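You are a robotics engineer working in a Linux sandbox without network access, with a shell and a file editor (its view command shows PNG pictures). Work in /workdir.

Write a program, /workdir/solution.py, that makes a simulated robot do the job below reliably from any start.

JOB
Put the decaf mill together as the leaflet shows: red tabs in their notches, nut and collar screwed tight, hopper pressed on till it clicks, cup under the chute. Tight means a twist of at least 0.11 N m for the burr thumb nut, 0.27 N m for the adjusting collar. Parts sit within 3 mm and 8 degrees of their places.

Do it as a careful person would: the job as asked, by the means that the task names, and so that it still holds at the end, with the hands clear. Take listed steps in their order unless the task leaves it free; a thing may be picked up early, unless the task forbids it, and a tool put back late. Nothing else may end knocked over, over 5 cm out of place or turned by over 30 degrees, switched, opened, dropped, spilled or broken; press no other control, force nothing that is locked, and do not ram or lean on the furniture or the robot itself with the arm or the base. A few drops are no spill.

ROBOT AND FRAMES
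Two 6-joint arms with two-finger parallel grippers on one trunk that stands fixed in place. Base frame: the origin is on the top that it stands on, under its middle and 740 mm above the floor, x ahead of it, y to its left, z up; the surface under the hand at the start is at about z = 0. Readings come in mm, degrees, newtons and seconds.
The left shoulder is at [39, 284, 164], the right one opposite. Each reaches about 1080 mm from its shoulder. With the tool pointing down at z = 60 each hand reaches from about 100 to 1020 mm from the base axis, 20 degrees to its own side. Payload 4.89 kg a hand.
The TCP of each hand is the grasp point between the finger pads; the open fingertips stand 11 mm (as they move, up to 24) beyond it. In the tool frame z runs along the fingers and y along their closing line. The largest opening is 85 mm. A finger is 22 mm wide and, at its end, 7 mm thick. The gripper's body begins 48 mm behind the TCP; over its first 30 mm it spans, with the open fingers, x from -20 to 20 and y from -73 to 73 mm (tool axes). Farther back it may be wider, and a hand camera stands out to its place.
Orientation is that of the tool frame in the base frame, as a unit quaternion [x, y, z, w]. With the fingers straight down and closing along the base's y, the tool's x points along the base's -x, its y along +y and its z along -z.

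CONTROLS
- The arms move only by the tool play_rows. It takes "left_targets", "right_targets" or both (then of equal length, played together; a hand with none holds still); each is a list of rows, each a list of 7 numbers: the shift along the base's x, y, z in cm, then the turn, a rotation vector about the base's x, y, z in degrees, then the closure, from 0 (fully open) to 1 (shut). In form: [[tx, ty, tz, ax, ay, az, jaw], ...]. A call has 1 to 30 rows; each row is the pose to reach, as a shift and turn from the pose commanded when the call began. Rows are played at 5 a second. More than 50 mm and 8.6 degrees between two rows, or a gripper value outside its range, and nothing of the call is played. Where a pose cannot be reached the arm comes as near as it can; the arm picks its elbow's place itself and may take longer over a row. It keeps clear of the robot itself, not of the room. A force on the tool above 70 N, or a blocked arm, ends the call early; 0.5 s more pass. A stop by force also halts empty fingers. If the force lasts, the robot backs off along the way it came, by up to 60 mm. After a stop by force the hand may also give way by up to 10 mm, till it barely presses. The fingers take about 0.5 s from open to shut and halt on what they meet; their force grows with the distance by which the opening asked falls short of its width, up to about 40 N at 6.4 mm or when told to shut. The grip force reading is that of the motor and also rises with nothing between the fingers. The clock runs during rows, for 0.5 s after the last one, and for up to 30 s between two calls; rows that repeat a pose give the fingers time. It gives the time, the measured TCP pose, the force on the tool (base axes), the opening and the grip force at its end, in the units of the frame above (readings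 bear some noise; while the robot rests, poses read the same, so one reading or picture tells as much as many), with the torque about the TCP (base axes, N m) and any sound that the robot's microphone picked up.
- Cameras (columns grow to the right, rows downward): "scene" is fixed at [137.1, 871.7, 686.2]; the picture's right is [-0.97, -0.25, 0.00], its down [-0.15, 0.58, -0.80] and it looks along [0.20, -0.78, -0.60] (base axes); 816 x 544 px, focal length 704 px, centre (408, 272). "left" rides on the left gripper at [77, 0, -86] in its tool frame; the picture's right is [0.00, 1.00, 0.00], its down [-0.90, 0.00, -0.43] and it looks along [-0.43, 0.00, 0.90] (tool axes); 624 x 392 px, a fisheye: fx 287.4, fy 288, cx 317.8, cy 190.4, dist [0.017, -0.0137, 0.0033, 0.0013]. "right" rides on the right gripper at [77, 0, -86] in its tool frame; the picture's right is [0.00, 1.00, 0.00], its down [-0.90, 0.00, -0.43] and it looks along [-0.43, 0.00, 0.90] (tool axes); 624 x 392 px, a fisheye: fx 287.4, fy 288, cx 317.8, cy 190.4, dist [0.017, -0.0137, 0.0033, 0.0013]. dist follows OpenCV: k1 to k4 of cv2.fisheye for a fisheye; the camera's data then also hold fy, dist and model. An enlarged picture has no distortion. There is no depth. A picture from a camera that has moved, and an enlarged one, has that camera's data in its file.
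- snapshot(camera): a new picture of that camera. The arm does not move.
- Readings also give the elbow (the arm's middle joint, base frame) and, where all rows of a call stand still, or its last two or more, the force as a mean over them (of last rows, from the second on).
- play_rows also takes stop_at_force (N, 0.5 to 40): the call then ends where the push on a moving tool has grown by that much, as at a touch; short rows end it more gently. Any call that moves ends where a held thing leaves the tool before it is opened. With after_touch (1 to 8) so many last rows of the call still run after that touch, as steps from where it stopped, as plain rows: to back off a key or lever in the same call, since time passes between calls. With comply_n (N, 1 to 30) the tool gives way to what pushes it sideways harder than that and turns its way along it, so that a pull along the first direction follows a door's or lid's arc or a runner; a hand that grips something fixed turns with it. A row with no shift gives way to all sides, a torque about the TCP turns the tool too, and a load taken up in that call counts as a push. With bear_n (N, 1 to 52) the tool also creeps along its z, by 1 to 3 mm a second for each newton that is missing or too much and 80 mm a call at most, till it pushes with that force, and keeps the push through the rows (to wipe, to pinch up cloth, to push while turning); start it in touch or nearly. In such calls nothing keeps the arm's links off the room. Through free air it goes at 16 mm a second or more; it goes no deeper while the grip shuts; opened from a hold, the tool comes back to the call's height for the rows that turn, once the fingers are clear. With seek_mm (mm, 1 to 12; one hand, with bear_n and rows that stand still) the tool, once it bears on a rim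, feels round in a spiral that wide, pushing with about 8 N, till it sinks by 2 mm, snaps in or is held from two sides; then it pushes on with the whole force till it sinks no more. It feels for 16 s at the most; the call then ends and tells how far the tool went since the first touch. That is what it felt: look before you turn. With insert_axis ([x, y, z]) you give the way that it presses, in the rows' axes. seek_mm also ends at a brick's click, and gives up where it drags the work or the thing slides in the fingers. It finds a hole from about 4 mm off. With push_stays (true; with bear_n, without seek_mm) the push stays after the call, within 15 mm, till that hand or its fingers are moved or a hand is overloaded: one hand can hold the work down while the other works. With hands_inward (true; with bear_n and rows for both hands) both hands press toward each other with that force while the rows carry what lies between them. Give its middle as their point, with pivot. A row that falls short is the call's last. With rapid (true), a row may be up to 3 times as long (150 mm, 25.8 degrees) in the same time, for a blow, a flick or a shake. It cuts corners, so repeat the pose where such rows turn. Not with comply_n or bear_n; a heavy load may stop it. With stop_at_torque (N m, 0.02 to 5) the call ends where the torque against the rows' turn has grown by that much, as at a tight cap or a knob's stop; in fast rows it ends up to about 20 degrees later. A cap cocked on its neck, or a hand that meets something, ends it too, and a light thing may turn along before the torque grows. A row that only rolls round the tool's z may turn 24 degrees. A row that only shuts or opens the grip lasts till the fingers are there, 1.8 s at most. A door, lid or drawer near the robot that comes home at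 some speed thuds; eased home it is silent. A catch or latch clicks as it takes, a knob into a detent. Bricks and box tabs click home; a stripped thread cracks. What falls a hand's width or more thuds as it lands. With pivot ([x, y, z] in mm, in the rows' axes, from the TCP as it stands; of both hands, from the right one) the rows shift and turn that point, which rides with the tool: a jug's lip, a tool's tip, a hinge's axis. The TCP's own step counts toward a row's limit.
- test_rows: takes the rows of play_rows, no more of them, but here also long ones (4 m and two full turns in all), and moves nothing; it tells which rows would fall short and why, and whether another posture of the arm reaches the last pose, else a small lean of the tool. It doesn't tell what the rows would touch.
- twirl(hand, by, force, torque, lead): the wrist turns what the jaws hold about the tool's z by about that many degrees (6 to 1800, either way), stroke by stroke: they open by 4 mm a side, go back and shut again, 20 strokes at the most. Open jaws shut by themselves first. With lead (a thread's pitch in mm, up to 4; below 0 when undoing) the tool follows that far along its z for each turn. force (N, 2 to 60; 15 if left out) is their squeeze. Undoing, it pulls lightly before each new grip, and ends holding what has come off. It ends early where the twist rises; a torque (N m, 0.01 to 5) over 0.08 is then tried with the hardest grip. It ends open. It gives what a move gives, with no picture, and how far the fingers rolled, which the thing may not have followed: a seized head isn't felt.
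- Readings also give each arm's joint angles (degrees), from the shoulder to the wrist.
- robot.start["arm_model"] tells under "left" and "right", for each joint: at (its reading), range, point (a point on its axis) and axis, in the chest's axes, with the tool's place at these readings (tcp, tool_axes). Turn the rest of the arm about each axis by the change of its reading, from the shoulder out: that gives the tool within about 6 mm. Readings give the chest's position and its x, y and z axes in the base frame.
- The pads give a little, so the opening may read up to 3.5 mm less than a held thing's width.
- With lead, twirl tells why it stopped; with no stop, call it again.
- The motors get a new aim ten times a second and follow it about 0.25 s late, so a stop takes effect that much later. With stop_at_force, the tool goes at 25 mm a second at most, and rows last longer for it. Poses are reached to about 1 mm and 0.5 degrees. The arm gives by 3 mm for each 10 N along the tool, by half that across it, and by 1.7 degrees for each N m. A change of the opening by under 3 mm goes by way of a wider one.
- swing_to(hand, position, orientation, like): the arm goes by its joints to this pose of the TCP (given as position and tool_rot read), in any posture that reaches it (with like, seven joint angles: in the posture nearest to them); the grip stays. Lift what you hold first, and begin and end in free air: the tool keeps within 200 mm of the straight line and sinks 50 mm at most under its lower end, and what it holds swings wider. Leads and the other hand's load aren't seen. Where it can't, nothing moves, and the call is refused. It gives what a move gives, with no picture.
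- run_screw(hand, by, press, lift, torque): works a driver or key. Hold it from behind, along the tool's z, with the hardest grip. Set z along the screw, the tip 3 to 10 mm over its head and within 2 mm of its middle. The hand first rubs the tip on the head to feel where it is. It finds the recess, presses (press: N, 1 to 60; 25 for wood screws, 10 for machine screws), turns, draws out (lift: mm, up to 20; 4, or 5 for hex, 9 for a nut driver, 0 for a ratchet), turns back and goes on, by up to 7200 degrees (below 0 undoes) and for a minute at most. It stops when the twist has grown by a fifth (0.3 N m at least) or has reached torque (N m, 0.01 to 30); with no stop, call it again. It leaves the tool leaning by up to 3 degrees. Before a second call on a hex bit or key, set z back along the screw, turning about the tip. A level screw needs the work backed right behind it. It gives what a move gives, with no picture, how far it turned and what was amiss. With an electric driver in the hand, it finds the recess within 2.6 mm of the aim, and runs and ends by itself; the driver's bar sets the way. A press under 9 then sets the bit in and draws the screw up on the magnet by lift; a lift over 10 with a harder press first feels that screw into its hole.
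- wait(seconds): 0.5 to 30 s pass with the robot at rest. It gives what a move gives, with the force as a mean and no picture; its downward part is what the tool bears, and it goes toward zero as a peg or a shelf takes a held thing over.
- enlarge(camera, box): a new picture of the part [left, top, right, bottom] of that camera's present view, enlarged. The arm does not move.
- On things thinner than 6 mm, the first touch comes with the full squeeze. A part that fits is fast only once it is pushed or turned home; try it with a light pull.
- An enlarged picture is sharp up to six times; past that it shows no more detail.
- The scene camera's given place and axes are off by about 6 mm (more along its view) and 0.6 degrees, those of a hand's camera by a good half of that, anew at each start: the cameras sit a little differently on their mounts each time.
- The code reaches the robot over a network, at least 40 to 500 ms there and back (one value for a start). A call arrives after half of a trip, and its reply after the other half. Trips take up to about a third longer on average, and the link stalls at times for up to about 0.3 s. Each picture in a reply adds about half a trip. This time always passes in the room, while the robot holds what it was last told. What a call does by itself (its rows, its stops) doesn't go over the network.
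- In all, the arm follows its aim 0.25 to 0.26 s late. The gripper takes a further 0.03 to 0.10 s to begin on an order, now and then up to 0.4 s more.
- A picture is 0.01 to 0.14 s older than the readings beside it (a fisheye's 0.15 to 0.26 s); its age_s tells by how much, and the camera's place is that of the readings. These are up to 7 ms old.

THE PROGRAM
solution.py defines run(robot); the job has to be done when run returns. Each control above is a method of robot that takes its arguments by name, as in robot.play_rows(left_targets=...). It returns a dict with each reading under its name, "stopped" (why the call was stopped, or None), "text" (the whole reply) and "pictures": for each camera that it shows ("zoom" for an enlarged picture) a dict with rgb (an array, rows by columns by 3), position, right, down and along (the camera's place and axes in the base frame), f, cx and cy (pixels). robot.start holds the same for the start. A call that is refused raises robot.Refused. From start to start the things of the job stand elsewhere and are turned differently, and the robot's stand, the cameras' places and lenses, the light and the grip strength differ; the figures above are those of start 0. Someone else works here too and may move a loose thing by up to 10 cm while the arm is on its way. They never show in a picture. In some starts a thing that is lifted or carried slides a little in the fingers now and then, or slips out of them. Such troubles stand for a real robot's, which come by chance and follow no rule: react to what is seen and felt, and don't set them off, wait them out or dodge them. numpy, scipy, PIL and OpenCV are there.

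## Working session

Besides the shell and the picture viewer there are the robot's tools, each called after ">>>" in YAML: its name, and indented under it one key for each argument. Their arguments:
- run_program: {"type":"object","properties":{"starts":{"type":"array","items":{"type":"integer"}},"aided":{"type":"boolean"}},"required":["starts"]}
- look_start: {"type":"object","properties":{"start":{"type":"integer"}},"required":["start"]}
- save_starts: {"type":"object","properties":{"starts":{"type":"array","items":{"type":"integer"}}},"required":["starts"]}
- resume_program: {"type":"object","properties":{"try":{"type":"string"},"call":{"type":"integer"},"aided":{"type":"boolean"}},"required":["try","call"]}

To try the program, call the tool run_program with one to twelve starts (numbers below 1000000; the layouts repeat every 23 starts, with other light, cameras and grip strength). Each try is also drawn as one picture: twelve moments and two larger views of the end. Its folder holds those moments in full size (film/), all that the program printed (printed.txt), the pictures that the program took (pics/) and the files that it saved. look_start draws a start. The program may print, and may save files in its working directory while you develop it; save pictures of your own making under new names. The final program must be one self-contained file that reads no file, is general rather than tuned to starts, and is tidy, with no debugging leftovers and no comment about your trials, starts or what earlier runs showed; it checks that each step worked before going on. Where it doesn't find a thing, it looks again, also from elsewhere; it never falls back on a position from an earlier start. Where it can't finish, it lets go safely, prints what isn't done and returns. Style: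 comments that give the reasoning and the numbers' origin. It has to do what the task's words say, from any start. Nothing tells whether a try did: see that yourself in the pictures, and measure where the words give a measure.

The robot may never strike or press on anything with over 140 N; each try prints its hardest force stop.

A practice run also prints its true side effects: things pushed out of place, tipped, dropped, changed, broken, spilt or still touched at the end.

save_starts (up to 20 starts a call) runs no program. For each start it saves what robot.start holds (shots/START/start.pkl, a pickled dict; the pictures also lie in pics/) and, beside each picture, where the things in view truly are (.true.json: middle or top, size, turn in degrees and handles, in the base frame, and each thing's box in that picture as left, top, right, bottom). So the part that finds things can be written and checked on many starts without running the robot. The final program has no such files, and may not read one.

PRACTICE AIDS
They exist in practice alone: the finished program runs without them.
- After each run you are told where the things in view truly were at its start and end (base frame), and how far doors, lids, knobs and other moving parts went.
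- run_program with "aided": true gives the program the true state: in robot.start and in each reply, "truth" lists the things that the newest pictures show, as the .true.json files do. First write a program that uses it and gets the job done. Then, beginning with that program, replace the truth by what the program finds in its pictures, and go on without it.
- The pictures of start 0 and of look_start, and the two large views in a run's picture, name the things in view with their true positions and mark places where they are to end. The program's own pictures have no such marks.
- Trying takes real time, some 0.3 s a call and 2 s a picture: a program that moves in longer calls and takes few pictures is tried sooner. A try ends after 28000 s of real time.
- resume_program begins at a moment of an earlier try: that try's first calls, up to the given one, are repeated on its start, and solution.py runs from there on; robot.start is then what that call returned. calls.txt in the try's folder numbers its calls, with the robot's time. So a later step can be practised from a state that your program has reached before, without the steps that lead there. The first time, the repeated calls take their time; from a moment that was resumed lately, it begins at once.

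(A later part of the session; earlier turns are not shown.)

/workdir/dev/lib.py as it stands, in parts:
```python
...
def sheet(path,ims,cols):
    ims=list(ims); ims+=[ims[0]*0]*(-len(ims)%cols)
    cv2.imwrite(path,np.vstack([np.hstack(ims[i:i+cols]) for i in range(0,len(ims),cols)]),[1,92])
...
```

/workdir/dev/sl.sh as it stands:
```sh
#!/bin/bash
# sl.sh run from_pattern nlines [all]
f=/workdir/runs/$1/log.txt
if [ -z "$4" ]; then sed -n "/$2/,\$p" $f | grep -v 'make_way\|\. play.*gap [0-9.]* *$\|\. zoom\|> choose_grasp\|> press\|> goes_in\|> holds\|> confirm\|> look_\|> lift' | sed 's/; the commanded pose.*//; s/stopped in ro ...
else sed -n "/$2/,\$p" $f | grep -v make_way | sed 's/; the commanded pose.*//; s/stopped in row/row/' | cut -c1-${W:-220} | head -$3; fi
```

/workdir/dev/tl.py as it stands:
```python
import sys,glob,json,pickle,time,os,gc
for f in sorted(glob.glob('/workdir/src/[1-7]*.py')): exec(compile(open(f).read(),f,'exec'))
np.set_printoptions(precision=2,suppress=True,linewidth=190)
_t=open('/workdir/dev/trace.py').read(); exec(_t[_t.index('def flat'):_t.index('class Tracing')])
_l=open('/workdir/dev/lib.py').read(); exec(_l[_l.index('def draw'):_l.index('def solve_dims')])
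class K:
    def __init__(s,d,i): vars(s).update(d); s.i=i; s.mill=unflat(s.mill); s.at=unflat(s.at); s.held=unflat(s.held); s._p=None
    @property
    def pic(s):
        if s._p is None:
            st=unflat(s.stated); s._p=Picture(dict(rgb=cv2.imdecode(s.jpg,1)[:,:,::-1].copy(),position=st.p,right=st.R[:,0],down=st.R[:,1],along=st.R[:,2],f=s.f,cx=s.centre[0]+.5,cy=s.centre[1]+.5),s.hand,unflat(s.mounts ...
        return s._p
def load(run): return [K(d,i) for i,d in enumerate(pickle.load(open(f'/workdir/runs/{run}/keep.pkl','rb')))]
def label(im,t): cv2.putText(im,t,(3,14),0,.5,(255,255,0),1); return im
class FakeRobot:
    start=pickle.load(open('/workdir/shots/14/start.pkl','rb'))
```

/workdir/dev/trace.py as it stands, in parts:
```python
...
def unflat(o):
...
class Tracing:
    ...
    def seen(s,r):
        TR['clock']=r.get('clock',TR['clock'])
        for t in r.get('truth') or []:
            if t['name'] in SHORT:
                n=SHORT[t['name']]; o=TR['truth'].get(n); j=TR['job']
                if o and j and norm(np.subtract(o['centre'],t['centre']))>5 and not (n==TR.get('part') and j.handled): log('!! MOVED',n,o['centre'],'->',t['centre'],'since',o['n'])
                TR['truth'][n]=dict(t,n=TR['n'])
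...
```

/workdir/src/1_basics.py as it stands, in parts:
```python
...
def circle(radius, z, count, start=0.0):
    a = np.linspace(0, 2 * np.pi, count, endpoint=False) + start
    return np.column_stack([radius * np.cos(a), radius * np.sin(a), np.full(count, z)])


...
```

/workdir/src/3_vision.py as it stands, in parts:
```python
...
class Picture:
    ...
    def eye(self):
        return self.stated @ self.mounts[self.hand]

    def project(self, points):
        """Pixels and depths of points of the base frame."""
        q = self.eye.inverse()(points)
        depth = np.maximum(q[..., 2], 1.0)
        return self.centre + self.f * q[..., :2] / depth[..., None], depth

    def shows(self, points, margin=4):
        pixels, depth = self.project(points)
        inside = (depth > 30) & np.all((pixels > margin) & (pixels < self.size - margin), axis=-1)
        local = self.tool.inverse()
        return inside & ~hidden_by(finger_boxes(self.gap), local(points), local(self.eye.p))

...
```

>>> run_program:
  starts: [52,54,58,61,65,55,56,62,63,64,67]
  aided: true

```text
start 52: the program ran to its end; ended at 2197 s after 928 calls; force stops 0; side effects: none; picture: runs/029_start52/film.png
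truly, at the start (base frame, mm): decaf mill middle [207.0, 10.0, 84.0], turned -100.0 degrees; grounds sweeper middle [59.0, 275.0, 7.0], turned 22.0 degrees; cone burr middle [352.0, 241.0, 17.0], turned -143.0 degrees; ring burr middle [129.0, 130.0, 26.0], turned 90.0 degrees; hopper seal middle [380.0, -91.0, 9.0], turned -115.0 degrees; small hopper lid middle [105.0, -252.0, 20.0], turned -79.0 degrees; grounds cup middle [217.0, -137.0, 36.0], turned 144.0 degrees; burr thumb nut middle [211.0, 300.0, 15.0], turned 26.0 degrees; adjusting collar middle [251.0, 231.0, 17.0], turned 6.0 degrees; small hopper middle [260.0, -258.0, 44.0], turned -170.0 degrees; mill leaflet middle [510.0, 256.0, 133.0], turned -89.0 degrees; mill parts board middle [240.0, 220.0, 4.0], turned -90.0 degrees
truly, at the end (base frame, mm): decaf mill middle [207.0, 10.0, 84.0], turned -100.0 degrees; grounds sweeper middle [93.0, 362.0, 7.0], turned 22.0 degrees; cone burr middle [352.0, 241.0, 17.0], turned -143.0 degrees; ring burr middle [129.0, 130.0, 26.0], turned 90.0 degrees; hopper seal middle [380.0, -91.0, 9.0], turned -115.0 degrees; small hopper lid middle [105.0, -252.0, 20.0], turned -79.0 degrees; grounds cup middle [217.0, -137.0, 36.0], turned 144.0 degrees; burr thumb nut middle [211.0, 300.0, 15.0], turned 26.0 degrees; adjusting collar middle [251.0, 231.0, 17.0], turned 6.0 degrees; small hopper middle [260.0, -258.0, 44.0], turned -170.0 degrees; mill leaflet middle [510.0, 256.0, 133.0], turned -89.0 degrees; mill parts board middle [240.0, 220.0, 4.0], turned -90.0 degrees; mill fittings board middle [240.0, -200.0, 4.0], turned -90.0 degrees
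grounds sweeper: the grounds sweeper is not where it was
grounds sweeper: the grounds sweeper is nowhere to be seen
grounds sweeper: the grounds sweeper is nowhere to be seen
grounds sweeper: the grounds sweeper is nowhere to be seen
grounds sweeper: the grounds sweeper is nowhere to be seen
grounds sweeper: the grounds sweeper is nowhere to be seen
grounds sweeper: the grounds sweeper is nowhere to be seen
grounds sweeper: the grounds sweeper is nowhere to be seen
Not done: grounds sweeper, cone burr, burr thumb nut, ring burr, adjusting collar, hopper seal, small hopper, small hopper lid, grounds cup

start 54: the program ran to its end; ended at 1597 s after 605 calls; force stops 0; side effects: none; picture: runs/029_start54/film.png
truly, at the start (base frame, mm): decaf mill middle [240.0, 10.0, 84.0], turned -90.0 degrees; grounds sweeper middle [76.0, 90.0, 7.0], turned 41.0 degrees; cone burr middle [42.0, 172.0, 9.0], turned 25.0 degrees; ring burr middle [93.0, 270.0, 22.0], turned 7.0 degrees; hopper seal middle [123.0, -103.0, 13.0], turned 90.0 degrees; small hopper lid middle [128.0, -245.0, 22.0], turned 32.0 degrees; grounds cup middle [257.0, -166.0, 36.0], turned 153.0 degrees; burr thumb nut middle [179.0, 145.0, 15.0], turned -14.0 degrees; adjusting collar middle [309.0, 162.0, 17.0], turned -49.0 degrees; small hopper middle [388.0, -251.0, 40.0], turned -149.0 degrees; mill leaflet middle [510.0, 338.0, 133.0], turned -88.0 degrees; mill fittings board middle [231.0, -193.0, 4.0], turned -86.0 degrees
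truly, at the end (base frame, mm): decaf mill middle [240.0, 10.0, 84.0], turned -90.0 degrees; ring burr middle [274.0, 9.0, 149.0], turned 90.0 degrees; hopper seal middle [273.0, 10.0, 151.0], turned 146.0 degrees; small hopper lid middle [274.0, 10.0, 235.0], turned 62.0 degrees; grounds cup middle [192.0, 9.0, 42.0], turned 105.0 degrees; burr thumb nut middle [274.0, 10.0, 164.0], turned -25.0 degrees; adjusting collar middle [274.0, 10.0, 138.0], turned 168.0 degrees; small hopper middle [274.0, 10.0, 192.0], turned -105.0 degrees; mill leaflet middle [510.0, 338.0, 133.0], turned -88.0 degrees; mill parts board middle [240.0, 220.0, 4.0], turned -90.0 degrees; mill fittings board middle [231.0, -193.0, 4.0], turned -86.0 degrees
grounds sweeper: in place
cone burr: in place
burr thumb nut: in place
ring burr: it slipped out of the fingers
ring burr: in place
adjusting collar: it slipped out of the fingers
adjusting collar: in place
hopper seal: it slipped out of the fingers
hopper seal: in place
small hopper: in place
small hopper lid: in place
grounds cup: in place
The mill is put together.

start 58: the program ran to its end; ended at 937 s after 434 calls; force stops 0; side effects: none; picture: runs/029_start58/film.png
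truly, at the start (base frame, mm): decaf mill middle [274.0, -3.0, 84.0], turned 97.0 degrees; grounds sweeper middle [149.0, 299.0, 15.0], turned 141.0 degrees; cone burr middle [252.0, 199.0, 17.0], turned -77.0 degrees; ring burr middle [12.0, 208.0, 18.0], turned 78.0 degrees; hopper seal middle [138.0, -125.0, 13.0], turned -87.0 degrees; small hopper lid middle [121.0, -255.0, 20.0], turned 42.0 degrees; grounds cup middle [292.0, -171.0, 36.0], turned -109.0 degrees; burr thumb nut middle [102.0, 53.0, 7.0], turned 66.0 degrees; adjusting collar middle [247.0, 315.0, 17.0], turned -75.0 degrees; small hopper middle [328.0, -314.0, 41.0], turned 155.0 degrees; mill leaflet middle [518.0, 268.0, 133.0], turned -90.0 degrees; mill parts board middle [240.0, 220.0, 4.0], turned -90.0 degrees; mill fittings board middle [250.0, -197.0, 4.0], turned -87.0 degrees
truly, at the end (base frame, mm): decaf mill middle [274.0, -3.0, 84.0], turned 97.0 degrees; grounds sweeper middle [240.0, -7.0, 132.0], turned 119.0 degrees; cone burr middle [241.0, -7.0, 148.0], turned -115.0 degrees; hopper seal middle [241.0, -8.0, 151.0], turned -78.0 degrees; small hopper lid middle [241.0, -6.0, 235.0], turned 64.0 degrees; grounds cup middle [321.0, 3.0, 42.0], turned 48.0 degrees; burr thumb nut middle [241.0, -7.0, 164.0], turned 87.0 degrees; adjusting collar middle [241.0, -7.0, 138.0], turned -93.0 degrees; small hopper middle [241.0, -7.0, 192.0], turned -139.0 degrees; mill leaflet middle [518.0, 268.0, 133.0], turned -90.0 degrees; mill parts board middle [240.0, 220.0, 4.0], turned -90.0 degrees; mill fittings board middle [250.0, -197.0, 4.0], turned -87.0 degrees
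grounds sweeper: in place
cone burr: in place
burr thumb nut: in place
ring burr: in place
adjusting collar: in place
hopper seal: in place
small hopper: in place
small hopper lid: in place
grounds cup: in place
The mill is put together.

start 61: the program ran to its end; ended at 985 s after 455 calls; force stops 0; side effects: none; picture: runs/029_start61/film.png
truly, at the start (base frame, mm): decaf mill middle [289.0, 46.0, 84.0], turned -90.0 degrees; grounds sweeper middle [312.0, 159.0, 13.0], turned 19.0 degrees; cone burr middle [387.0, 355.0, 17.0], turned 46.0 degrees; ring burr middle [49.0, 282.0, 18.0], turned 90.0 degrees; hopper seal middle [89.0, -84.0, 5.0], turned -118.0 degrees; small hopper lid middle [322.0, -95.0, 22.0], turned -10.0 degrees; grounds cup middle [439.0, -91.0, 32.0], turned 176.0 degrees; burr thumb nut middle [464.0, 49.0, 7.0], turned -49.0 degrees; adjusting collar middle [101.0, 148.0, 9.0], turned 76.0 degrees; small hopper middle [313.0, -216.0, 44.0], turned -174.0 degrees; mill leaflet middle [551.0, 325.0, 133.0], turned -91.0 degrees; mill fittings board middle [293.0, -150.0, 4.0], turned -90.0 degrees
truly, at the end (base frame, mm): decaf mill middle [289.0, 46.0, 84.0], turned -90.0 degrees; grounds sweeper middle [323.0, 46.0, 132.0], turned 23.0 degrees; cone burr middle [323.0, 46.0, 148.0], turned 1.0 degrees; hopper seal middle [323.0, 46.0, 151.0], turned -148.0 degrees; small hopper lid middle [323.0, 46.0, 235.0], turned 5.0 degrees; grounds cup middle [242.0, 45.0, 42.0], turned 146.0 degrees; burr thumb nut middle [323.0, 46.0, 164.0], turned -49.0 degrees; adjusting collar middle [323.0, 46.0, 138.0], turned 75.0 degrees; small hopper middle [323.0, 46.0, 192.0], turned -144.0 degrees; mill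 leaflet middle [551.0, 325.0, 133.0], turned -91.0 degrees; mill parts board middle [290.0, 270.0, 4.0], turned -90.0 degrees; mill fittings board middle [293.0, -150.0, 4.0], turned -90.0 degrees
grounds sweeper: in place
cone burr: in place
burr thumb nut: in place
ring burr: in place
adjusting collar: in place
hopper seal: in place
small hopper: in place
small hopper lid: in place
grounds cup: in place
The mill is put together.

start 65: the program ran to its end; ended at 1511 s after 696 calls; force stops 0; side effects: none; picture: runs/029_start65/film.png
truly, at the start (base frame, mm): decaf mill middle [300.0, 48.0, 84.0], turned 93.0 degrees; grounds sweeper middle [197.0, 306.0, 15.0], turned 92.0 degrees; cone burr middle [136.0, 288.0, 17.0], turned 162.0 degrees; ring burr middle [342.0, 283.0, 26.0], turned 51.0 degrees; hopper seal middle [263.0, -167.0, 13.0], turned 86.0 degrees; small hopper lid middle [125.0, -22.0, 18.0], turned 104.0 degrees; grounds cup middle [122.0, -206.0, 36.0], turned 118.0 degrees; burr thumb nut middle [23.0, 288.0, 7.0], turned 130.0 degrees; adjusting collar middle [84.0, 104.0, 9.0], turned -54.0 degrees; small hopper middle [338.0, -329.0, 36.0], turned -172.0 degrees; mill leaflet middle [507.0, 375.0, 133.0], turned -93.0 degrees; mill fittings board middle [240.0, -150.0, 4.0], turned -90.0 degrees
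truly, at the end (base frame, mm): decaf mill middle [300.0, 49.0, 84.0], turned 94.0 degrees; grounds sweeper middle [266.0, 46.0, 132.0], turned 65.0 degrees; cone burr middle [266.0, 46.0, 148.0], turned 140.0 degrees; ring burr middle [266.0, 46.0, 149.0], turned -86.0 degrees; hopper seal middle [265.0, 46.0, 151.0], turned 108.0 degrees; small hopper lid middle [265.0, 46.0, 235.0], turned 15.0 degrees; grounds cup middle [349.0, 53.0, 42.0], turned 18.0 degrees; adjusting collar middle [266.0, 46.0, 138.0], turned -51.0 degrees; small hopper middle [266.0, 46.0, 192.0], turned -109.0 degrees; mill leaflet middle [507.0, 375.0, 133.0], turned -93.0 degrees; mill parts board middle [240.0, 270.0, 4.0], turned -90.0 degrees; mill fittings board middle [240.0, -150.0, 4.0], turned -90.0 degrees
grounds sweeper: the grounds sweeper is not where it was
grounds sweeper: in place
cone burr: in place
burr thumb nut: the right hand was held up on its way (out of reach)
burr thumb nut: the burr thumb nut is not where it was
burr thumb nut: the burr thumb nut is not where it was
burr thumb nut: the burr thumb nut is not where it was
burr thumb nut: in place
ring burr: in place
adjusting collar: in place
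hopper seal: in place
small hopper: in place
small hopper lid: in place
grounds cup: in place
The mill is put together.

start 55: the program ran to its end; ended at 949 s after 433 calls; force stops 0; side effects: none; picture: runs/029_start55/film.png
truly, at the start (base frame, mm): decaf mill middle [331.0, 19.0, 84.0], turned -94.0 degrees; grounds sweeper middle [210.0, -118.0, 14.0], turned -169.0 degrees; cone burr middle [278.0, 182.0, 17.0], turned -7.0 degrees; ring burr middle [279.0, 350.0, 22.0], turned 113.0 degrees; hopper seal middle [182.0, -9.0, 5.0], turned -74.0 degrees; small hopper lid middle [297.0, -109.0, 22.0], turned 98.0 degrees; grounds cup middle [202.0, -288.0, 33.0], turned -164.0 degrees; burr thumb nut middle [459.0, 127.0, 15.0], turned -114.0 degrees; adjusting collar middle [154.0, 208.0, 9.0], turned 166.0 degrees; small hopper middle [407.0, -294.0, 44.0], turned -61.0 degrees; mill leaflet middle [602.0, 327.0, 133.0], turned -90.0 degrees; mill parts board middle [340.0, 220.0, 4.0], turned -90.0 degrees; mill fittings board middle [340.0, -200.0, 4.0], turned -90.0 degrees
truly, at the end (base frame, mm): decaf mill middle [331.0, 19.0, 84.0], turned -94.0 degrees; grounds sweeper middle [364.0, 16.0, 132.0], turned 173.0 degrees; cone burr middle [365.0, 16.0, 148.0], turned -11.0 degrees; ring burr middle [365.0, 16.0, 149.0], turned 86.0 degrees; hopper seal middle [364.0, 16.0, 151.0], turned -79.0 degrees; small hopper lid middle [364.0, 17.0, 235.0], turned 109.0 degrees; grounds cup middle [283.0, 22.0, 42.0], turned -96.0 degrees; burr thumb nut middle [365.0, 16.0, 164.0], turned -145.0 degrees; adjusting collar middle [365.0, 16.0, 138.0], turned 116.0 degrees; small hopper middle [365.0, 16.0, 192.0], turned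 -20.0 degrees; mill leaflet middle [602.0, 327.0, 133.0], turned -90.0 degrees; mill parts board middle [340.0, 220.0, 4.0], turned -90.0 degrees; mill fittings board middle [340.0, -200.0, 4.0], turned -90.0 degrees
grounds sweeper: in place
cone burr: in place
burr thumb nut: in place
ring burr: in place
adjusting collar: in place
hopper seal: in place
small hopper: in place
small hopper lid: in place
grounds cup: in place
The mill is put together.

start 56: the program ran to its end; ended at 1109 s after 520 calls; force stops 0; side effects: none; picture: runs/029_start56/film.png
truly, at the start (base frame, mm): decaf mill middle [340.0, -22.0, 84.0], turned -87.0 degrees; grounds sweeper middle [198.0, -36.0, 7.0], turned -90.0 degrees; cone burr middle [394.0, 286.0, 14.0], turned 139.0 degrees; ring burr middle [225.0, 326.0, 18.0], turned -111.0 degrees; hopper seal middle [411.0, -305.0, 13.0], turned 95.0 degrees; small hopper lid middle [219.0, -389.0, 18.0], turned 76.0 degrees; grounds cup middle [486.0, -167.0, 32.0], turned 45.0 degrees; burr thumb nut middle [185.0, -168.0, 7.0], turned 116.0 degrees; adjusting collar middle [116.0, 160.0, 9.0], turned 61.0 degrees; small hopper middle [374.0, -202.0, 44.0], turned -58.0 degrees; mill leaflet middle [612.0, 272.0, 133.0], turned -92.0 degrees; mill fittings board middle [340.0, -250.0, 4.0], turned -90.0 degrees; mill parts board middle [340.0, 170.0, 4.0], turned -90.0 degrees
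truly, at the end (base frame, mm): decaf mill middle [340.0, -22.0, 84.0], turned -87.0 degrees; grounds sweeper middle [374.0, -20.0, 132.0], turned -72.0 degrees; cone burr middle [374.0, -21.0, 148.0], turned 18.0 degrees; ring burr middle [374.0, -21.0, 149.0], turned -86.0 degrees; hopper seal middle [375.0, -21.0, 151.0], turned 143.0 degrees; small hopper lid middle [374.0, -20.0, 235.0], turned 94.0 degrees; grounds cup middle [292.0, -25.0, 42.0], turned 32.0 degrees; burr thumb nut middle [374.0, -20.0, 164.0], turned -163.0 degrees; adjusting collar middle [374.0, -20.0, 138.0], turned 54.0 degrees; small hopper middle [374.0, -20.0, 192.0], turned -40.0 degrees; mill fittings board middle [340.0, -250.0, 4.0], turned -90.0 degrees; mill leaflet middle [612.0, 272.0, 133.0], turned -92.0 degrees; mill parts board middle [340.0, 170.0, 4.0], turned -90.0 degrees
grounds sweeper: the grounds sweeper is not where it was
grounds sweeper: in place
cone burr: in place
burr thumb nut: in place
ring burr: in place
adjusting collar: in place
hopper seal: in place
small hopper: in place
small hopper lid: in place
grounds cup: in place
The mill is put together.

start 62: the program ran to its end; ended at 957 s after 452 calls; force stops 0; side effects: none; picture: runs/029_start62/film.png
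truly, at the start (base frame, mm): decaf mill middle [337.0, -44.0, 84.0], turned -84.0 degrees; grounds sweeper middle [123.0, -19.0, 7.0], turned -52.0 degrees; cone burr middle [348.0, 177.0, 17.0], turned 28.0 degrees; ring burr middle [319.0, 356.0, 18.0], turned -130.0 degrees; hopper seal middle [411.0, -343.0, 13.0], turned 41.0 degrees; small hopper lid middle [295.0, -195.0, 22.0], turned 65.0 degrees; grounds cup middle [376.0, 98.0, 36.0], turned -92.0 degrees; burr thumb nut middle [184.0, 319.0, 7.0], turned -35.0 degrees; adjusting collar middle [211.0, 87.0, 15.0], turned 69.0 degrees; small hopper middle [495.0, -4.0, 36.0], turned -91.0 degrees; mill leaflet middle [603.0, 271.0, 133.0], turned -91.0 degrees; mill fittings board middle [337.0, -247.0, 4.0], turned -94.0 degrees; mill parts board middle [339.0, 172.0, 4.0], turned -88.0 degrees
truly, at the end (base frame, mm): decaf mill middle [336.0, -44.0, 84.0], turned -84.0 degrees; grounds sweeper middle [370.0, -41.0, 132.0], turned -151.0 degrees; cone burr middle [370.0, -41.0, 148.0], turned 5.0 degrees; ring burr middle [370.0, -41.0, 149.0], turned 96.0 degrees; hopper seal middle [369.0, -41.0, 151.0], turned 91.0 degrees; small hopper lid middle [371.0, -41.0, 235.0], turned 81.0 degrees; grounds cup middle [289.0, -48.0, 42.0], turned -56.0 degrees; burr thumb nut middle [370.0, -41.0, 164.0], turned -86.0 degrees; adjusting collar middle [370.0, -41.0, 138.0], turned 58.0 degrees; small hopper middle [370.0, -41.0, 192.0], turned -100.0 degrees; mill leaflet middle [603.0, 271.0, 133.0], turned -91.0 degrees; mill fittings board middle [337.0, -247.0, 4.0], turned -94.0 degrees; mill parts board middle [339.0, 172.0, 4.0], turned -88.0 degrees
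grounds sweeper: in place
cone burr: in place
burr thumb nut: in place
ring burr: in place
adjusting collar: in place
hopper seal: in place
small hopper: in place
small hopper lid: in place
grounds cup: in place
The mill is put together.

start 63: the program ran to its end; ended at 1411 s after 619 calls; force stops 0; side effects: none; picture: runs/029_start63/film.png
truly, at the start (base frame, mm): decaf mill middle [286.0, 1.0, 84.0], turned -100.0 degrees; grounds sweeper middle [95.0, -44.0, 7.0], turned 24.0 degrees; cone burr middle [266.0, 338.0, 13.0], turned -149.0 degrees; ring burr middle [107.0, 155.0, 24.0], turned 114.0 degrees; hopper seal middle [103.0, -154.0, 10.0], turned 24.0 degrees; small hopper lid middle [168.0, -253.0, 22.0], turned -176.0 degrees; grounds cup middle [186.0, -357.0, 28.0], turned -153.0 degrees; burr thumb nut middle [307.0, 206.0, 15.0], turned -86.0 degrees; adjusting collar middle [173.0, 295.0, 17.0], turned 83.0 degrees; small hopper middle [366.0, -297.0, 42.0], turned -149.0 degrees; mill leaflet middle [512.0, 297.0, 133.0], turned -88.0 degrees
truly, at the end (base frame, mm): decaf mill middle [286.0, 1.0, 84.0], turned -101.0 degrees; cone burr middle [320.0, -6.0, 148.0], turned 169.0 degrees; ring burr middle [319.0, -6.0, 149.0], turned 79.0 degrees; hopper seal middle [319.0, -6.0, 151.0], turned 14.0 degrees; small hopper lid middle [319.0, -6.0, 235.0], turned -147.0 degrees; grounds cup middle [238.0, 10.0, 42.0], turned -64.0 degrees; burr thumb nut middle [320.0, -6.0, 164.0], turned -27.0 degrees; adjusting collar middle [320.0, -6.0, 138.0], turned 41.0 degrees; small hopper middle [320.0, -6.0, 192.0], turned -85.0 degrees; mill leaflet middle [512.0, 297.0, 133.0], turned -88.0 degrees; mill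 parts board middle [240.0, 220.0, 4.0], turned -90.0 degrees; mill fittings board middle [243.0, -207.0, 4.0], turned -89.0 degrees
grounds sweeper: in place
cone burr: in place
burr thumb nut: it slipped out of the fingers
burr thumb nut: in place
ring burr: in place
adjusting collar: in place
hopper seal: in place
small hopper: in place
small hopper lid: the small hopper lid is not where it was
small hopper lid: in place
grounds cup: in place
The mill is put together.

start 64: the program ran to its end; ended at 1162 s after 521 calls; force stops 0; side effects: none; picture: runs/029_start64/film.png
truly, at the start (base frame, mm): decaf mill middle [331.0, 29.0, 84.0], turned -81.0 degrees; grounds sweeper middle [425.0, 338.0, 12.0], turned -149.0 degrees; cone burr middle [245.0, 236.0, 17.0], turned 162.0 degrees; ring burr middle [214.0, 336.0, 22.0], turned -133.0 degrees; hopper seal middle [455.0, -155.0, 13.0], turned 179.0 degrees; small hopper lid middle [216.0, -271.0, 21.0], turned -40.0 degrees; grounds cup middle [133.0, -116.0, 28.0], turned -172.0 degrees; burr thumb nut middle [306.0, 127.0, 15.0], turned 110.0 degrees; adjusting collar middle [428.0, 170.0, 17.0], turned -139.0 degrees; small hopper middle [342.0, -189.0, 44.0], turned -154.0 degrees; mill leaflet middle [589.0, 282.0, 133.0], turned -88.0 degrees; mill parts board middle [340.0, 220.0, 4.0], turned -90.0 degrees; mill fittings board middle [344.0, -193.0, 4.0], turned -90.0 degrees
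truly, at the end (base frame, mm): decaf mill middle [331.0, 29.0, 84.0], turned -81.0 degrees; grounds sweeper middle [365.0, 35.0, 132.0], turned 159.0 degrees; cone burr middle [364.0, 34.0, 148.0], turned 41.0 degrees; ring burr middle [365.0, 34.0, 149.0], turned -81.0 degrees; hopper seal middle [364.0, 34.0, 151.0], turned -157.0 degrees; small hopper lid middle [364.0, 35.0, 235.0], turned -1.0 degrees; grounds cup middle [284.0, 22.0, 42.0], turned -165.0 degrees; burr thumb nut middle [364.0, 35.0, 164.0], turned 89.0 degrees; adjusting collar middle [364.0, 35.0, 138.0], turned 125.0 degrees; small hopper middle [364.0, 35.0, 192.0], turned -134.0 degrees; mill leaflet middle [589.0, 282.0, 133.0], turned -88.0 degrees; mill parts board middle [340.0, 220.0, 4.0], turned -90.0 degrees; mill fittings board middle [345.0, -193.0, 4.0], turned -90.0 degrees
grounds sweeper: in place
cone burr: it slipped out of the fingers
cone burr: in place
burr thumb nut: in place
ring burr: in place
adjusting collar: it slipped out of the fingers
adjusting collar: in place
hopper seal: in place
small hopper: in place
small hopper lid: in place
grounds cup: in place
The mill is put together.

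start 67: the program ran to its end; ended at 1172 s after 544 calls; force stops 0; side effects: none; picture: runs/029_start67/film.png
truly, at the start (base frame, mm): decaf mill middle [340.0, 10.0, 84.0], turned -90.0 degrees; grounds sweeper middle [330.0, 269.0, 15.0], turned 89.0 degrees; cone burr middle [446.0, 126.0, 17.0], turned -37.0 degrees; ring burr middle [194.0, 338.0, 19.0], turned -129.0 degrees; hopper seal middle [332.0, -134.0, 13.0], turned -98.0 degrees; small hopper lid middle [295.0, -295.0, 22.0], turned -162.0 degrees; grounds cup middle [114.0, -65.0, 28.0], turned 89.0 degrees; burr thumb nut middle [402.0, 398.0, 7.0], turned 128.0 degrees; adjusting collar middle [186.0, 44.0, 9.0], turned 64.0 degrees; small hopper middle [517.0, 0.0, 36.0], turned 48.0 degrees; mill leaflet middle [583.0, 319.0, 133.0], turned -89.0 degrees; mill parts board middle [340.0, 220.0, 4.0], turned -90.0 degrees; mill fittings board middle [340.0, -200.0, 4.0], turned -90.0 degrees
truly, at the end (base frame, mm): decaf mill middle [340.0, 10.0, 84.0], turned -90.0 degrees; grounds sweeper middle [373.0, 11.0, 132.0], turned 59.0 degrees; cone burr middle [374.0, 10.0, 148.0], turned -30.0 degrees; ring burr middle [373.0, 10.0, 149.0], turned -90.0 degrees; hopper seal middle [373.0, 10.0, 151.0], turned -83.0 degrees; small hopper lid middle [373.0, 11.0, 235.0], turned -92.0 degrees; grounds cup middle [291.0, 10.0, 42.0], turned 0.0 degrees; burr thumb nut middle [374.0, 10.0, 164.0], turned 57.0 degrees; adjusting collar middle [374.0, 10.0, 138.0], turned 68.0 degrees; small hopper middle [374.0, 10.0, 192.0], turned 48.0 degrees; mill leaflet middle [583.0, 319.0, 133.0], turned -89.0 degrees; mill parts board middle [340.0, 220.0, 4.0], turned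 -90.0 degrees; mill fittings board middle [340.0, -200.0, 4.0], turned -90.0 degrees
grounds sweeper: in place
cone burr: in place
burr thumb nut: in place
ring burr: in place
adjusting collar: in place
hopper seal: in place
small hopper: in place
small hopper lid: it slipped out of the fingers
small hopper lid: the small hopper lid is not where it was
small hopper lid: in place
grounds cup: in place
The mill is put together.
```

```bash
cd /workdir && W=200 dev/sl.sh 029_start52 '===== sweeper0' 60 | grep -v '^  *[a-z]* foot' | head -50; ls runs/029_start52/film
```

```text
   0    0.0 ===== sweeper0
   0    0.0 > seek sweeper False False
   0    0.0   > survey sweeper False
  16   11.9     > calibrate left
  38   51.7       = mount [-0.3  0.8 -0.1] [-1.  -2.1  0.4]/10 mill [240.6   3.7   0. ] head 170.2 err [ 0.1 -0.5] dyaw 0.2 sup 0.50 0.51 0.68 0.69 0.43 0.61 [6.0s]
  38   51.7     > calibrate right
  60   88.8       = mount [ 2.7 -2.9  1.9] [ 2.5 -0.1 -2. ]/10 mill [240.7   3.7   0. ] head 170.3 err [ 0.2 -0.5] dyaw 0.3 sup 0.65 0.65 0.65 0.42 0.41 0.60 [6.9s]
  60   88.8     = mill [240.7   3.7   0. ] head 170.3 err [ 0.2 -0.5] dyaw 0.3 boards 2 chances [array([ 60., 276.,   0.])]
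  60   88.8   > examine left sweeper
  67  118.8     = sweeper foot [ 59.  274.7   0. ] tilt 0.0 err [ 0.  -0.3 -0.2] tt 0 sup 0.78 0.78 0.47 0.43 0.25 [2.3s]
  67  118.8 > take sweeper
  67  118.8     = right local [ 0.   0.  31.6] lean 0 merit -2.0 [0.9s]
  67  118.8   > examine right sweeper
  75  134.4     = sweeper foot [ 59.4 274.7   0. ] tilt 0.0 err [ 0.4 -0.3 -0.1] tt 0 sup 0.80 0.80 0.69 0.27 0.50 [3.5s]
  75  134.4     = right local [ 0.   0.  31.6] lean 0 merit 3.0 [0.4s]
  77  139.7   > allows right
  78  139.7     . test every row is in reach
  78  139.7     = True [0.0s]
  79  143.1   !! MOVED sweeper [59.0, 275.0, 7.0] -> [93.0, 362.0, 7.0] since 78
  81  144.1     !! Trouble the grounds sweeper is not where it was
  81  144.1   !! Trouble the grounds sweeper is not where it was
  81  144.1 > recover
  82  145.9   . wait r 0 {'seconds': 1.0} p [ 61.9 274.9  60. ] F [-0.6  0.  -0.2] gap 28.3  
  82  145.9   > let_go
  85  149.4 ===== sweeper85
  85  149.4 > seek sweeper False False
  85  149.4   > survey sweeper False
 103  173.9     = mill [240.7   3.7   0. ] head 170.3 err [ 0.2 -0.5] dyaw 0.3 boards 2 chances [array([423.3, 447. ,  10.1])]
 103  173.9   > examine left sweeper
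 109  208.8     !! Trouble the grounds sweeper is not where it was
 109  208.8   > find_on_mill sweeper
 115  221.3     = none sup 0.19 0.21 0.19 0.30 0.24 0.20 [6.0s]
 115  221.3   > survey sweeper True
 131  243.5     = mill [240.7   3.7   0. ] head 170.3 err [ 0.2 -0.5] dyaw 0.3 boards 2 chances [array([ 242. , -102.4,   28. ]), array([ 630.2, -280. ,   28.5]), array([ 634.2, -248. ,   20.5]), arra
00_0s.png
01_41s.png
02_84s.png
03_171s.png
04_309s.png
05_472s.png
06_684s.png
07_985s.png
08_1297s.png
09_1604s.png
10_1884s.png
11_2197s.png
```

View /workdir/runs/029_start52/film.png

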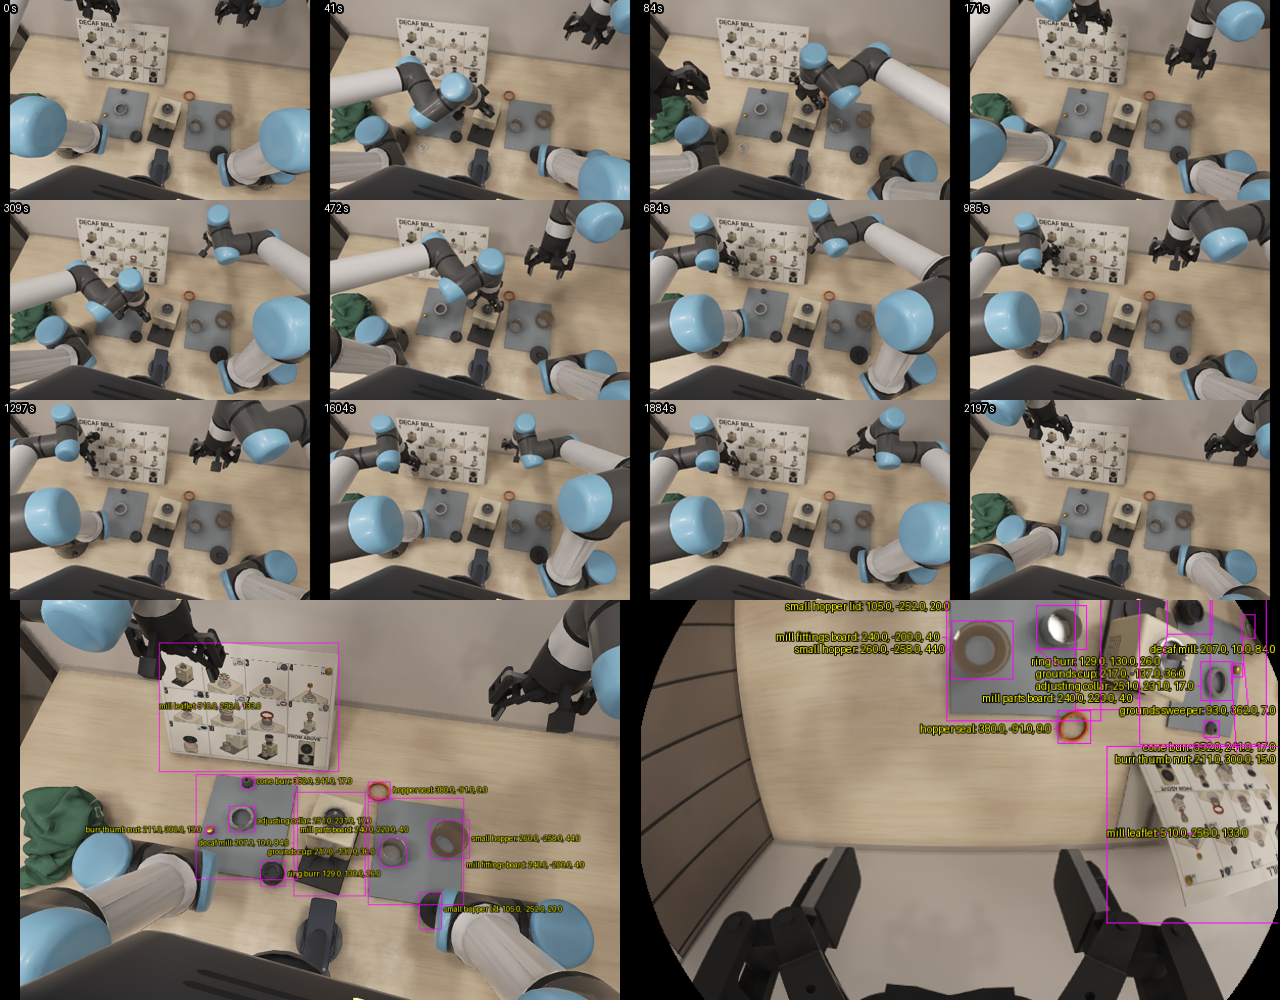

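```bash
cd /workdir && cat > /tmp/a9.py <<'EOF'
exec(open('/workdir/dev/tl.py').read())
P=np.array([93,362,7.]); ims=[]; seen=set()
for k in load('029_start52'):
    if k.n<79: continue
    key=tuple(np.round(unflat(k.stated).p/15))+tuple(np.round(k.centre/50))
    if key in seen: continue
    seen.add(key); p=k.pic
    if p.shows(P[None],20)[0]:
        u,d=p.project(P); print(k.i,k.n,k.why,k.hand,p.eye.p,d)
        im=p.rgb[:,:,::-1].copy()
        for q in p.project(P+circle(21,-5,16))[0]: cv2.circle(im,tuple(map(int,q)),1,(0,255,0),-1)
        ims.append(label(cv2.resize(cv2.getRectSubPix(im,(240,240),tuple(map(float,u))),(480,480)),str(k.i)))
    k._p=None
sheet('/workdir/view/a.jpg',ims[:6],3)
EOF
python3 /tmp/a9.py
```

```text
32 99 seek/survey right [ 254.36 -168.2   485.67] 463.92325723362137
34 103 seek/survey left [258.86 170.28 486.83] 461.4127611412501
46 131 seek/survey left [217.76 259.47 506.01] 483.5949444528626
62 174 seek/survey right [192.19 -87.08 525.25] 508.5677241114865
64 179 seek/survey left [197.56  92.08 529.85] 507.71268620306273
126 343 seek/survey left [257.81 168.26 488.69] 462.78192372322303
140 378 seek/survey left [217.79 262.59 506.06] 483.6085777830608
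174 470 seek/survey left [256.69 172.47 485.78] 459.55257784358645
```

View /workdir/view/a.jpg

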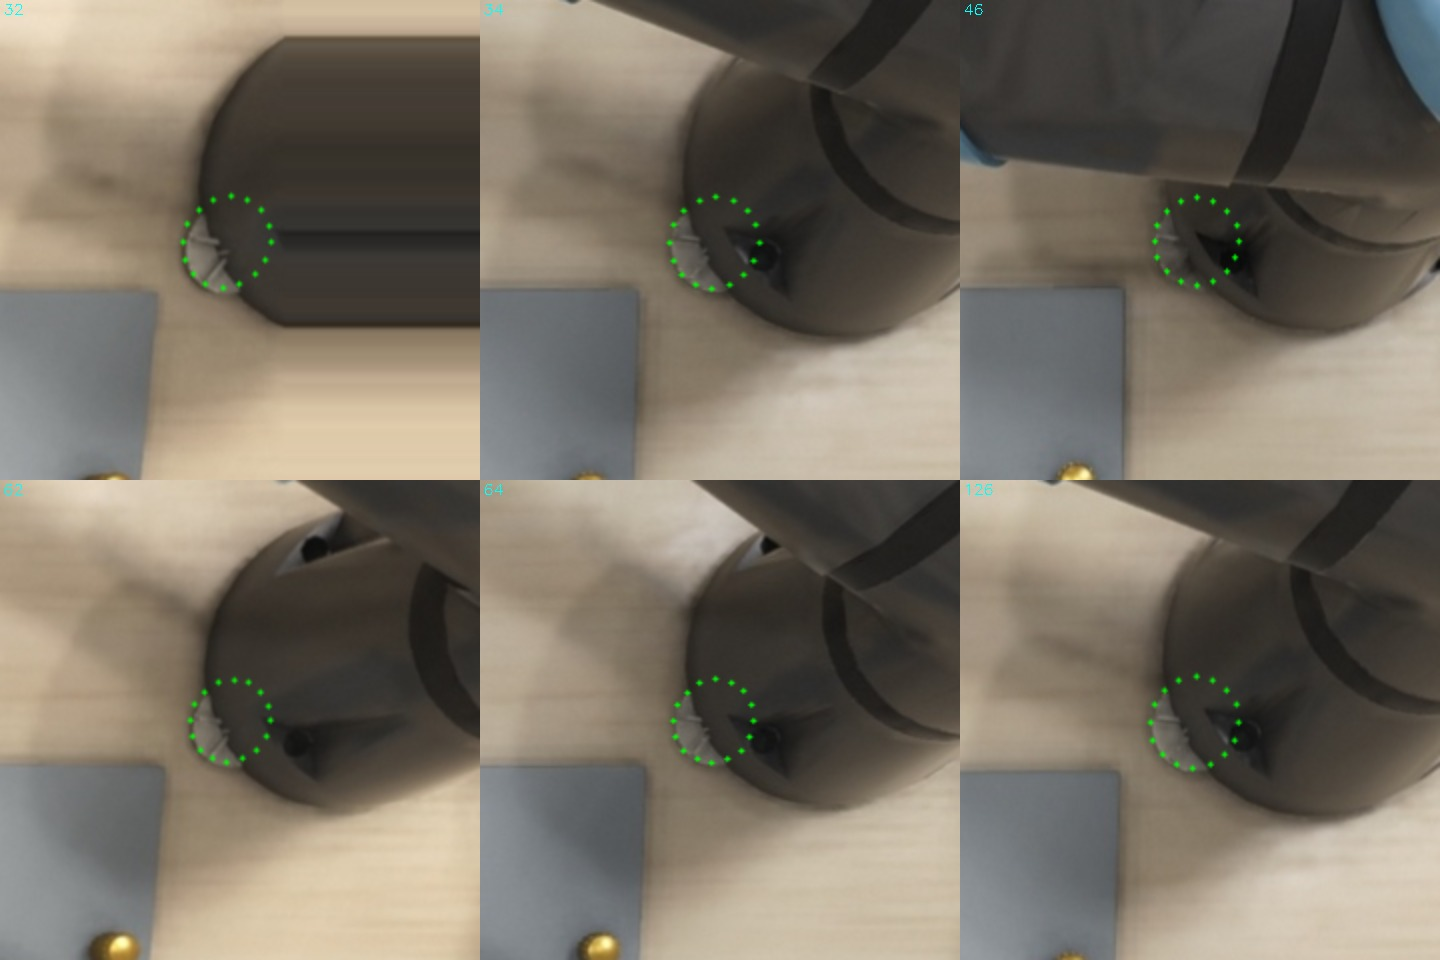

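```bash
cd /workdir && python3 dev/sum.py 029_start54 029_start65 029_start63 029_start64 029_start67 029_start56 | grep '#\|!\|F' | cut -c1-330; echo; python3 dev/sum.py 029_start5[4-9] 029_start6* | grep -o 'cup[0-9]*:.*\|hopper[0-9]*:.*' | sed 's/cf([^)]*) mj[^ ]* //' | sort | cut -c1-150
```

```text
# 029_start54
ring183: cf(0.1,-0.1,0.5 0.68) mj0.6,0.,-0.8 !it slipped out of the fingers!
collar300: cf(0.2,-0.,-0.2 0.71) mj0.4,-0.,-0.5 !it slipped out of the fingers!
seal389: cf(-0.2,-0.2,-0.4 0.76) mj0.,0.,-0. !it slipped out of the fingers!
# 029_start65
sweeper0: cal(-0.4,0.4 0.59) cal(-0.2,0.4 0.58) !! MOVED sweeper [197.0, 306.0, 15.0] -> [201.0, 231.0, 15.0 !! MOVED sweeper [201.0, 231.0, 15.0] -> [201.0, 221.0, 15.0 !the grounds sweeper is not where it was!
nut189: NOTALLOWED cf(-0.3,-0.1,0.3 0.56) !the right hand was held up on its way (out of reach)!
nut216: !the burr thumb nut is not where it was!
nut255: !the burr thumb nut is not where it was!
nut270: !the burr thumb nut is not where it was!
nut285: !the burr thumb nut is not where it was! cf(0.1,-0.3,0.3 0.58) mj0.1,0.,-0.1 mill(-0.5,0.7 0.65) ih(0.4,0.4,-1.) holdsT inT163.1 foot[4.6,-8.7,151.8] inspT0.50
# 029_start63
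nut152: cf(0.1,-0.1,0.3 0.61) mj-0.5,-0.,0.7 !it slipped out of the fingers!
lid478: !! MOVED lid [168.0, -252.0, 22.0] -> [225.0, -222.0, 22.0]  !the small hopper lid is not where it was!
# 029_start64
cone105: cf(0.4,-0.1,0. 0.63) mj0.5,-0.,-0.6 !it slipped out of the fingers!
collar275: cf(0.,-0.1,-0.2 0.79) mj-0.1,0.,0.1 !it slipped out of the fingers!
# 029_start67
lid352: cf(0.3,0.2,-0.7 0.67) mj-0.1,0.,0.1 !it slipped out of the fingers!
lid433: !the small hopper lid is not where it was!
# 029_start56
sweeper0: cal(0.3,-0.2 0.64) cal(0.4,-0.3 0.61) !! MOVED sweeper [198.0, -36.0, 7.0] -> [153.0, -8.0, 7.0] s !! MOVED sweeper [153.0, -8.0, 7.0] -> [147.0, -5.0, 7.0] si !the grounds sweeper is not where it was!
Traceback (most recent call last):
  File "/workdir/dev/sum.py", line 5, in <module>
    L=open(f'/workdir/runs/{run}/log.txt').read().split('\n')
      ~~~~^^^^^^^^^^^^^^^^^^^^^^^^^^^^^^^^
FileNotFoundError: [Errno 2] No such file or directory: '/workdir/runs/029_start5[4-9]/log.txt'
```

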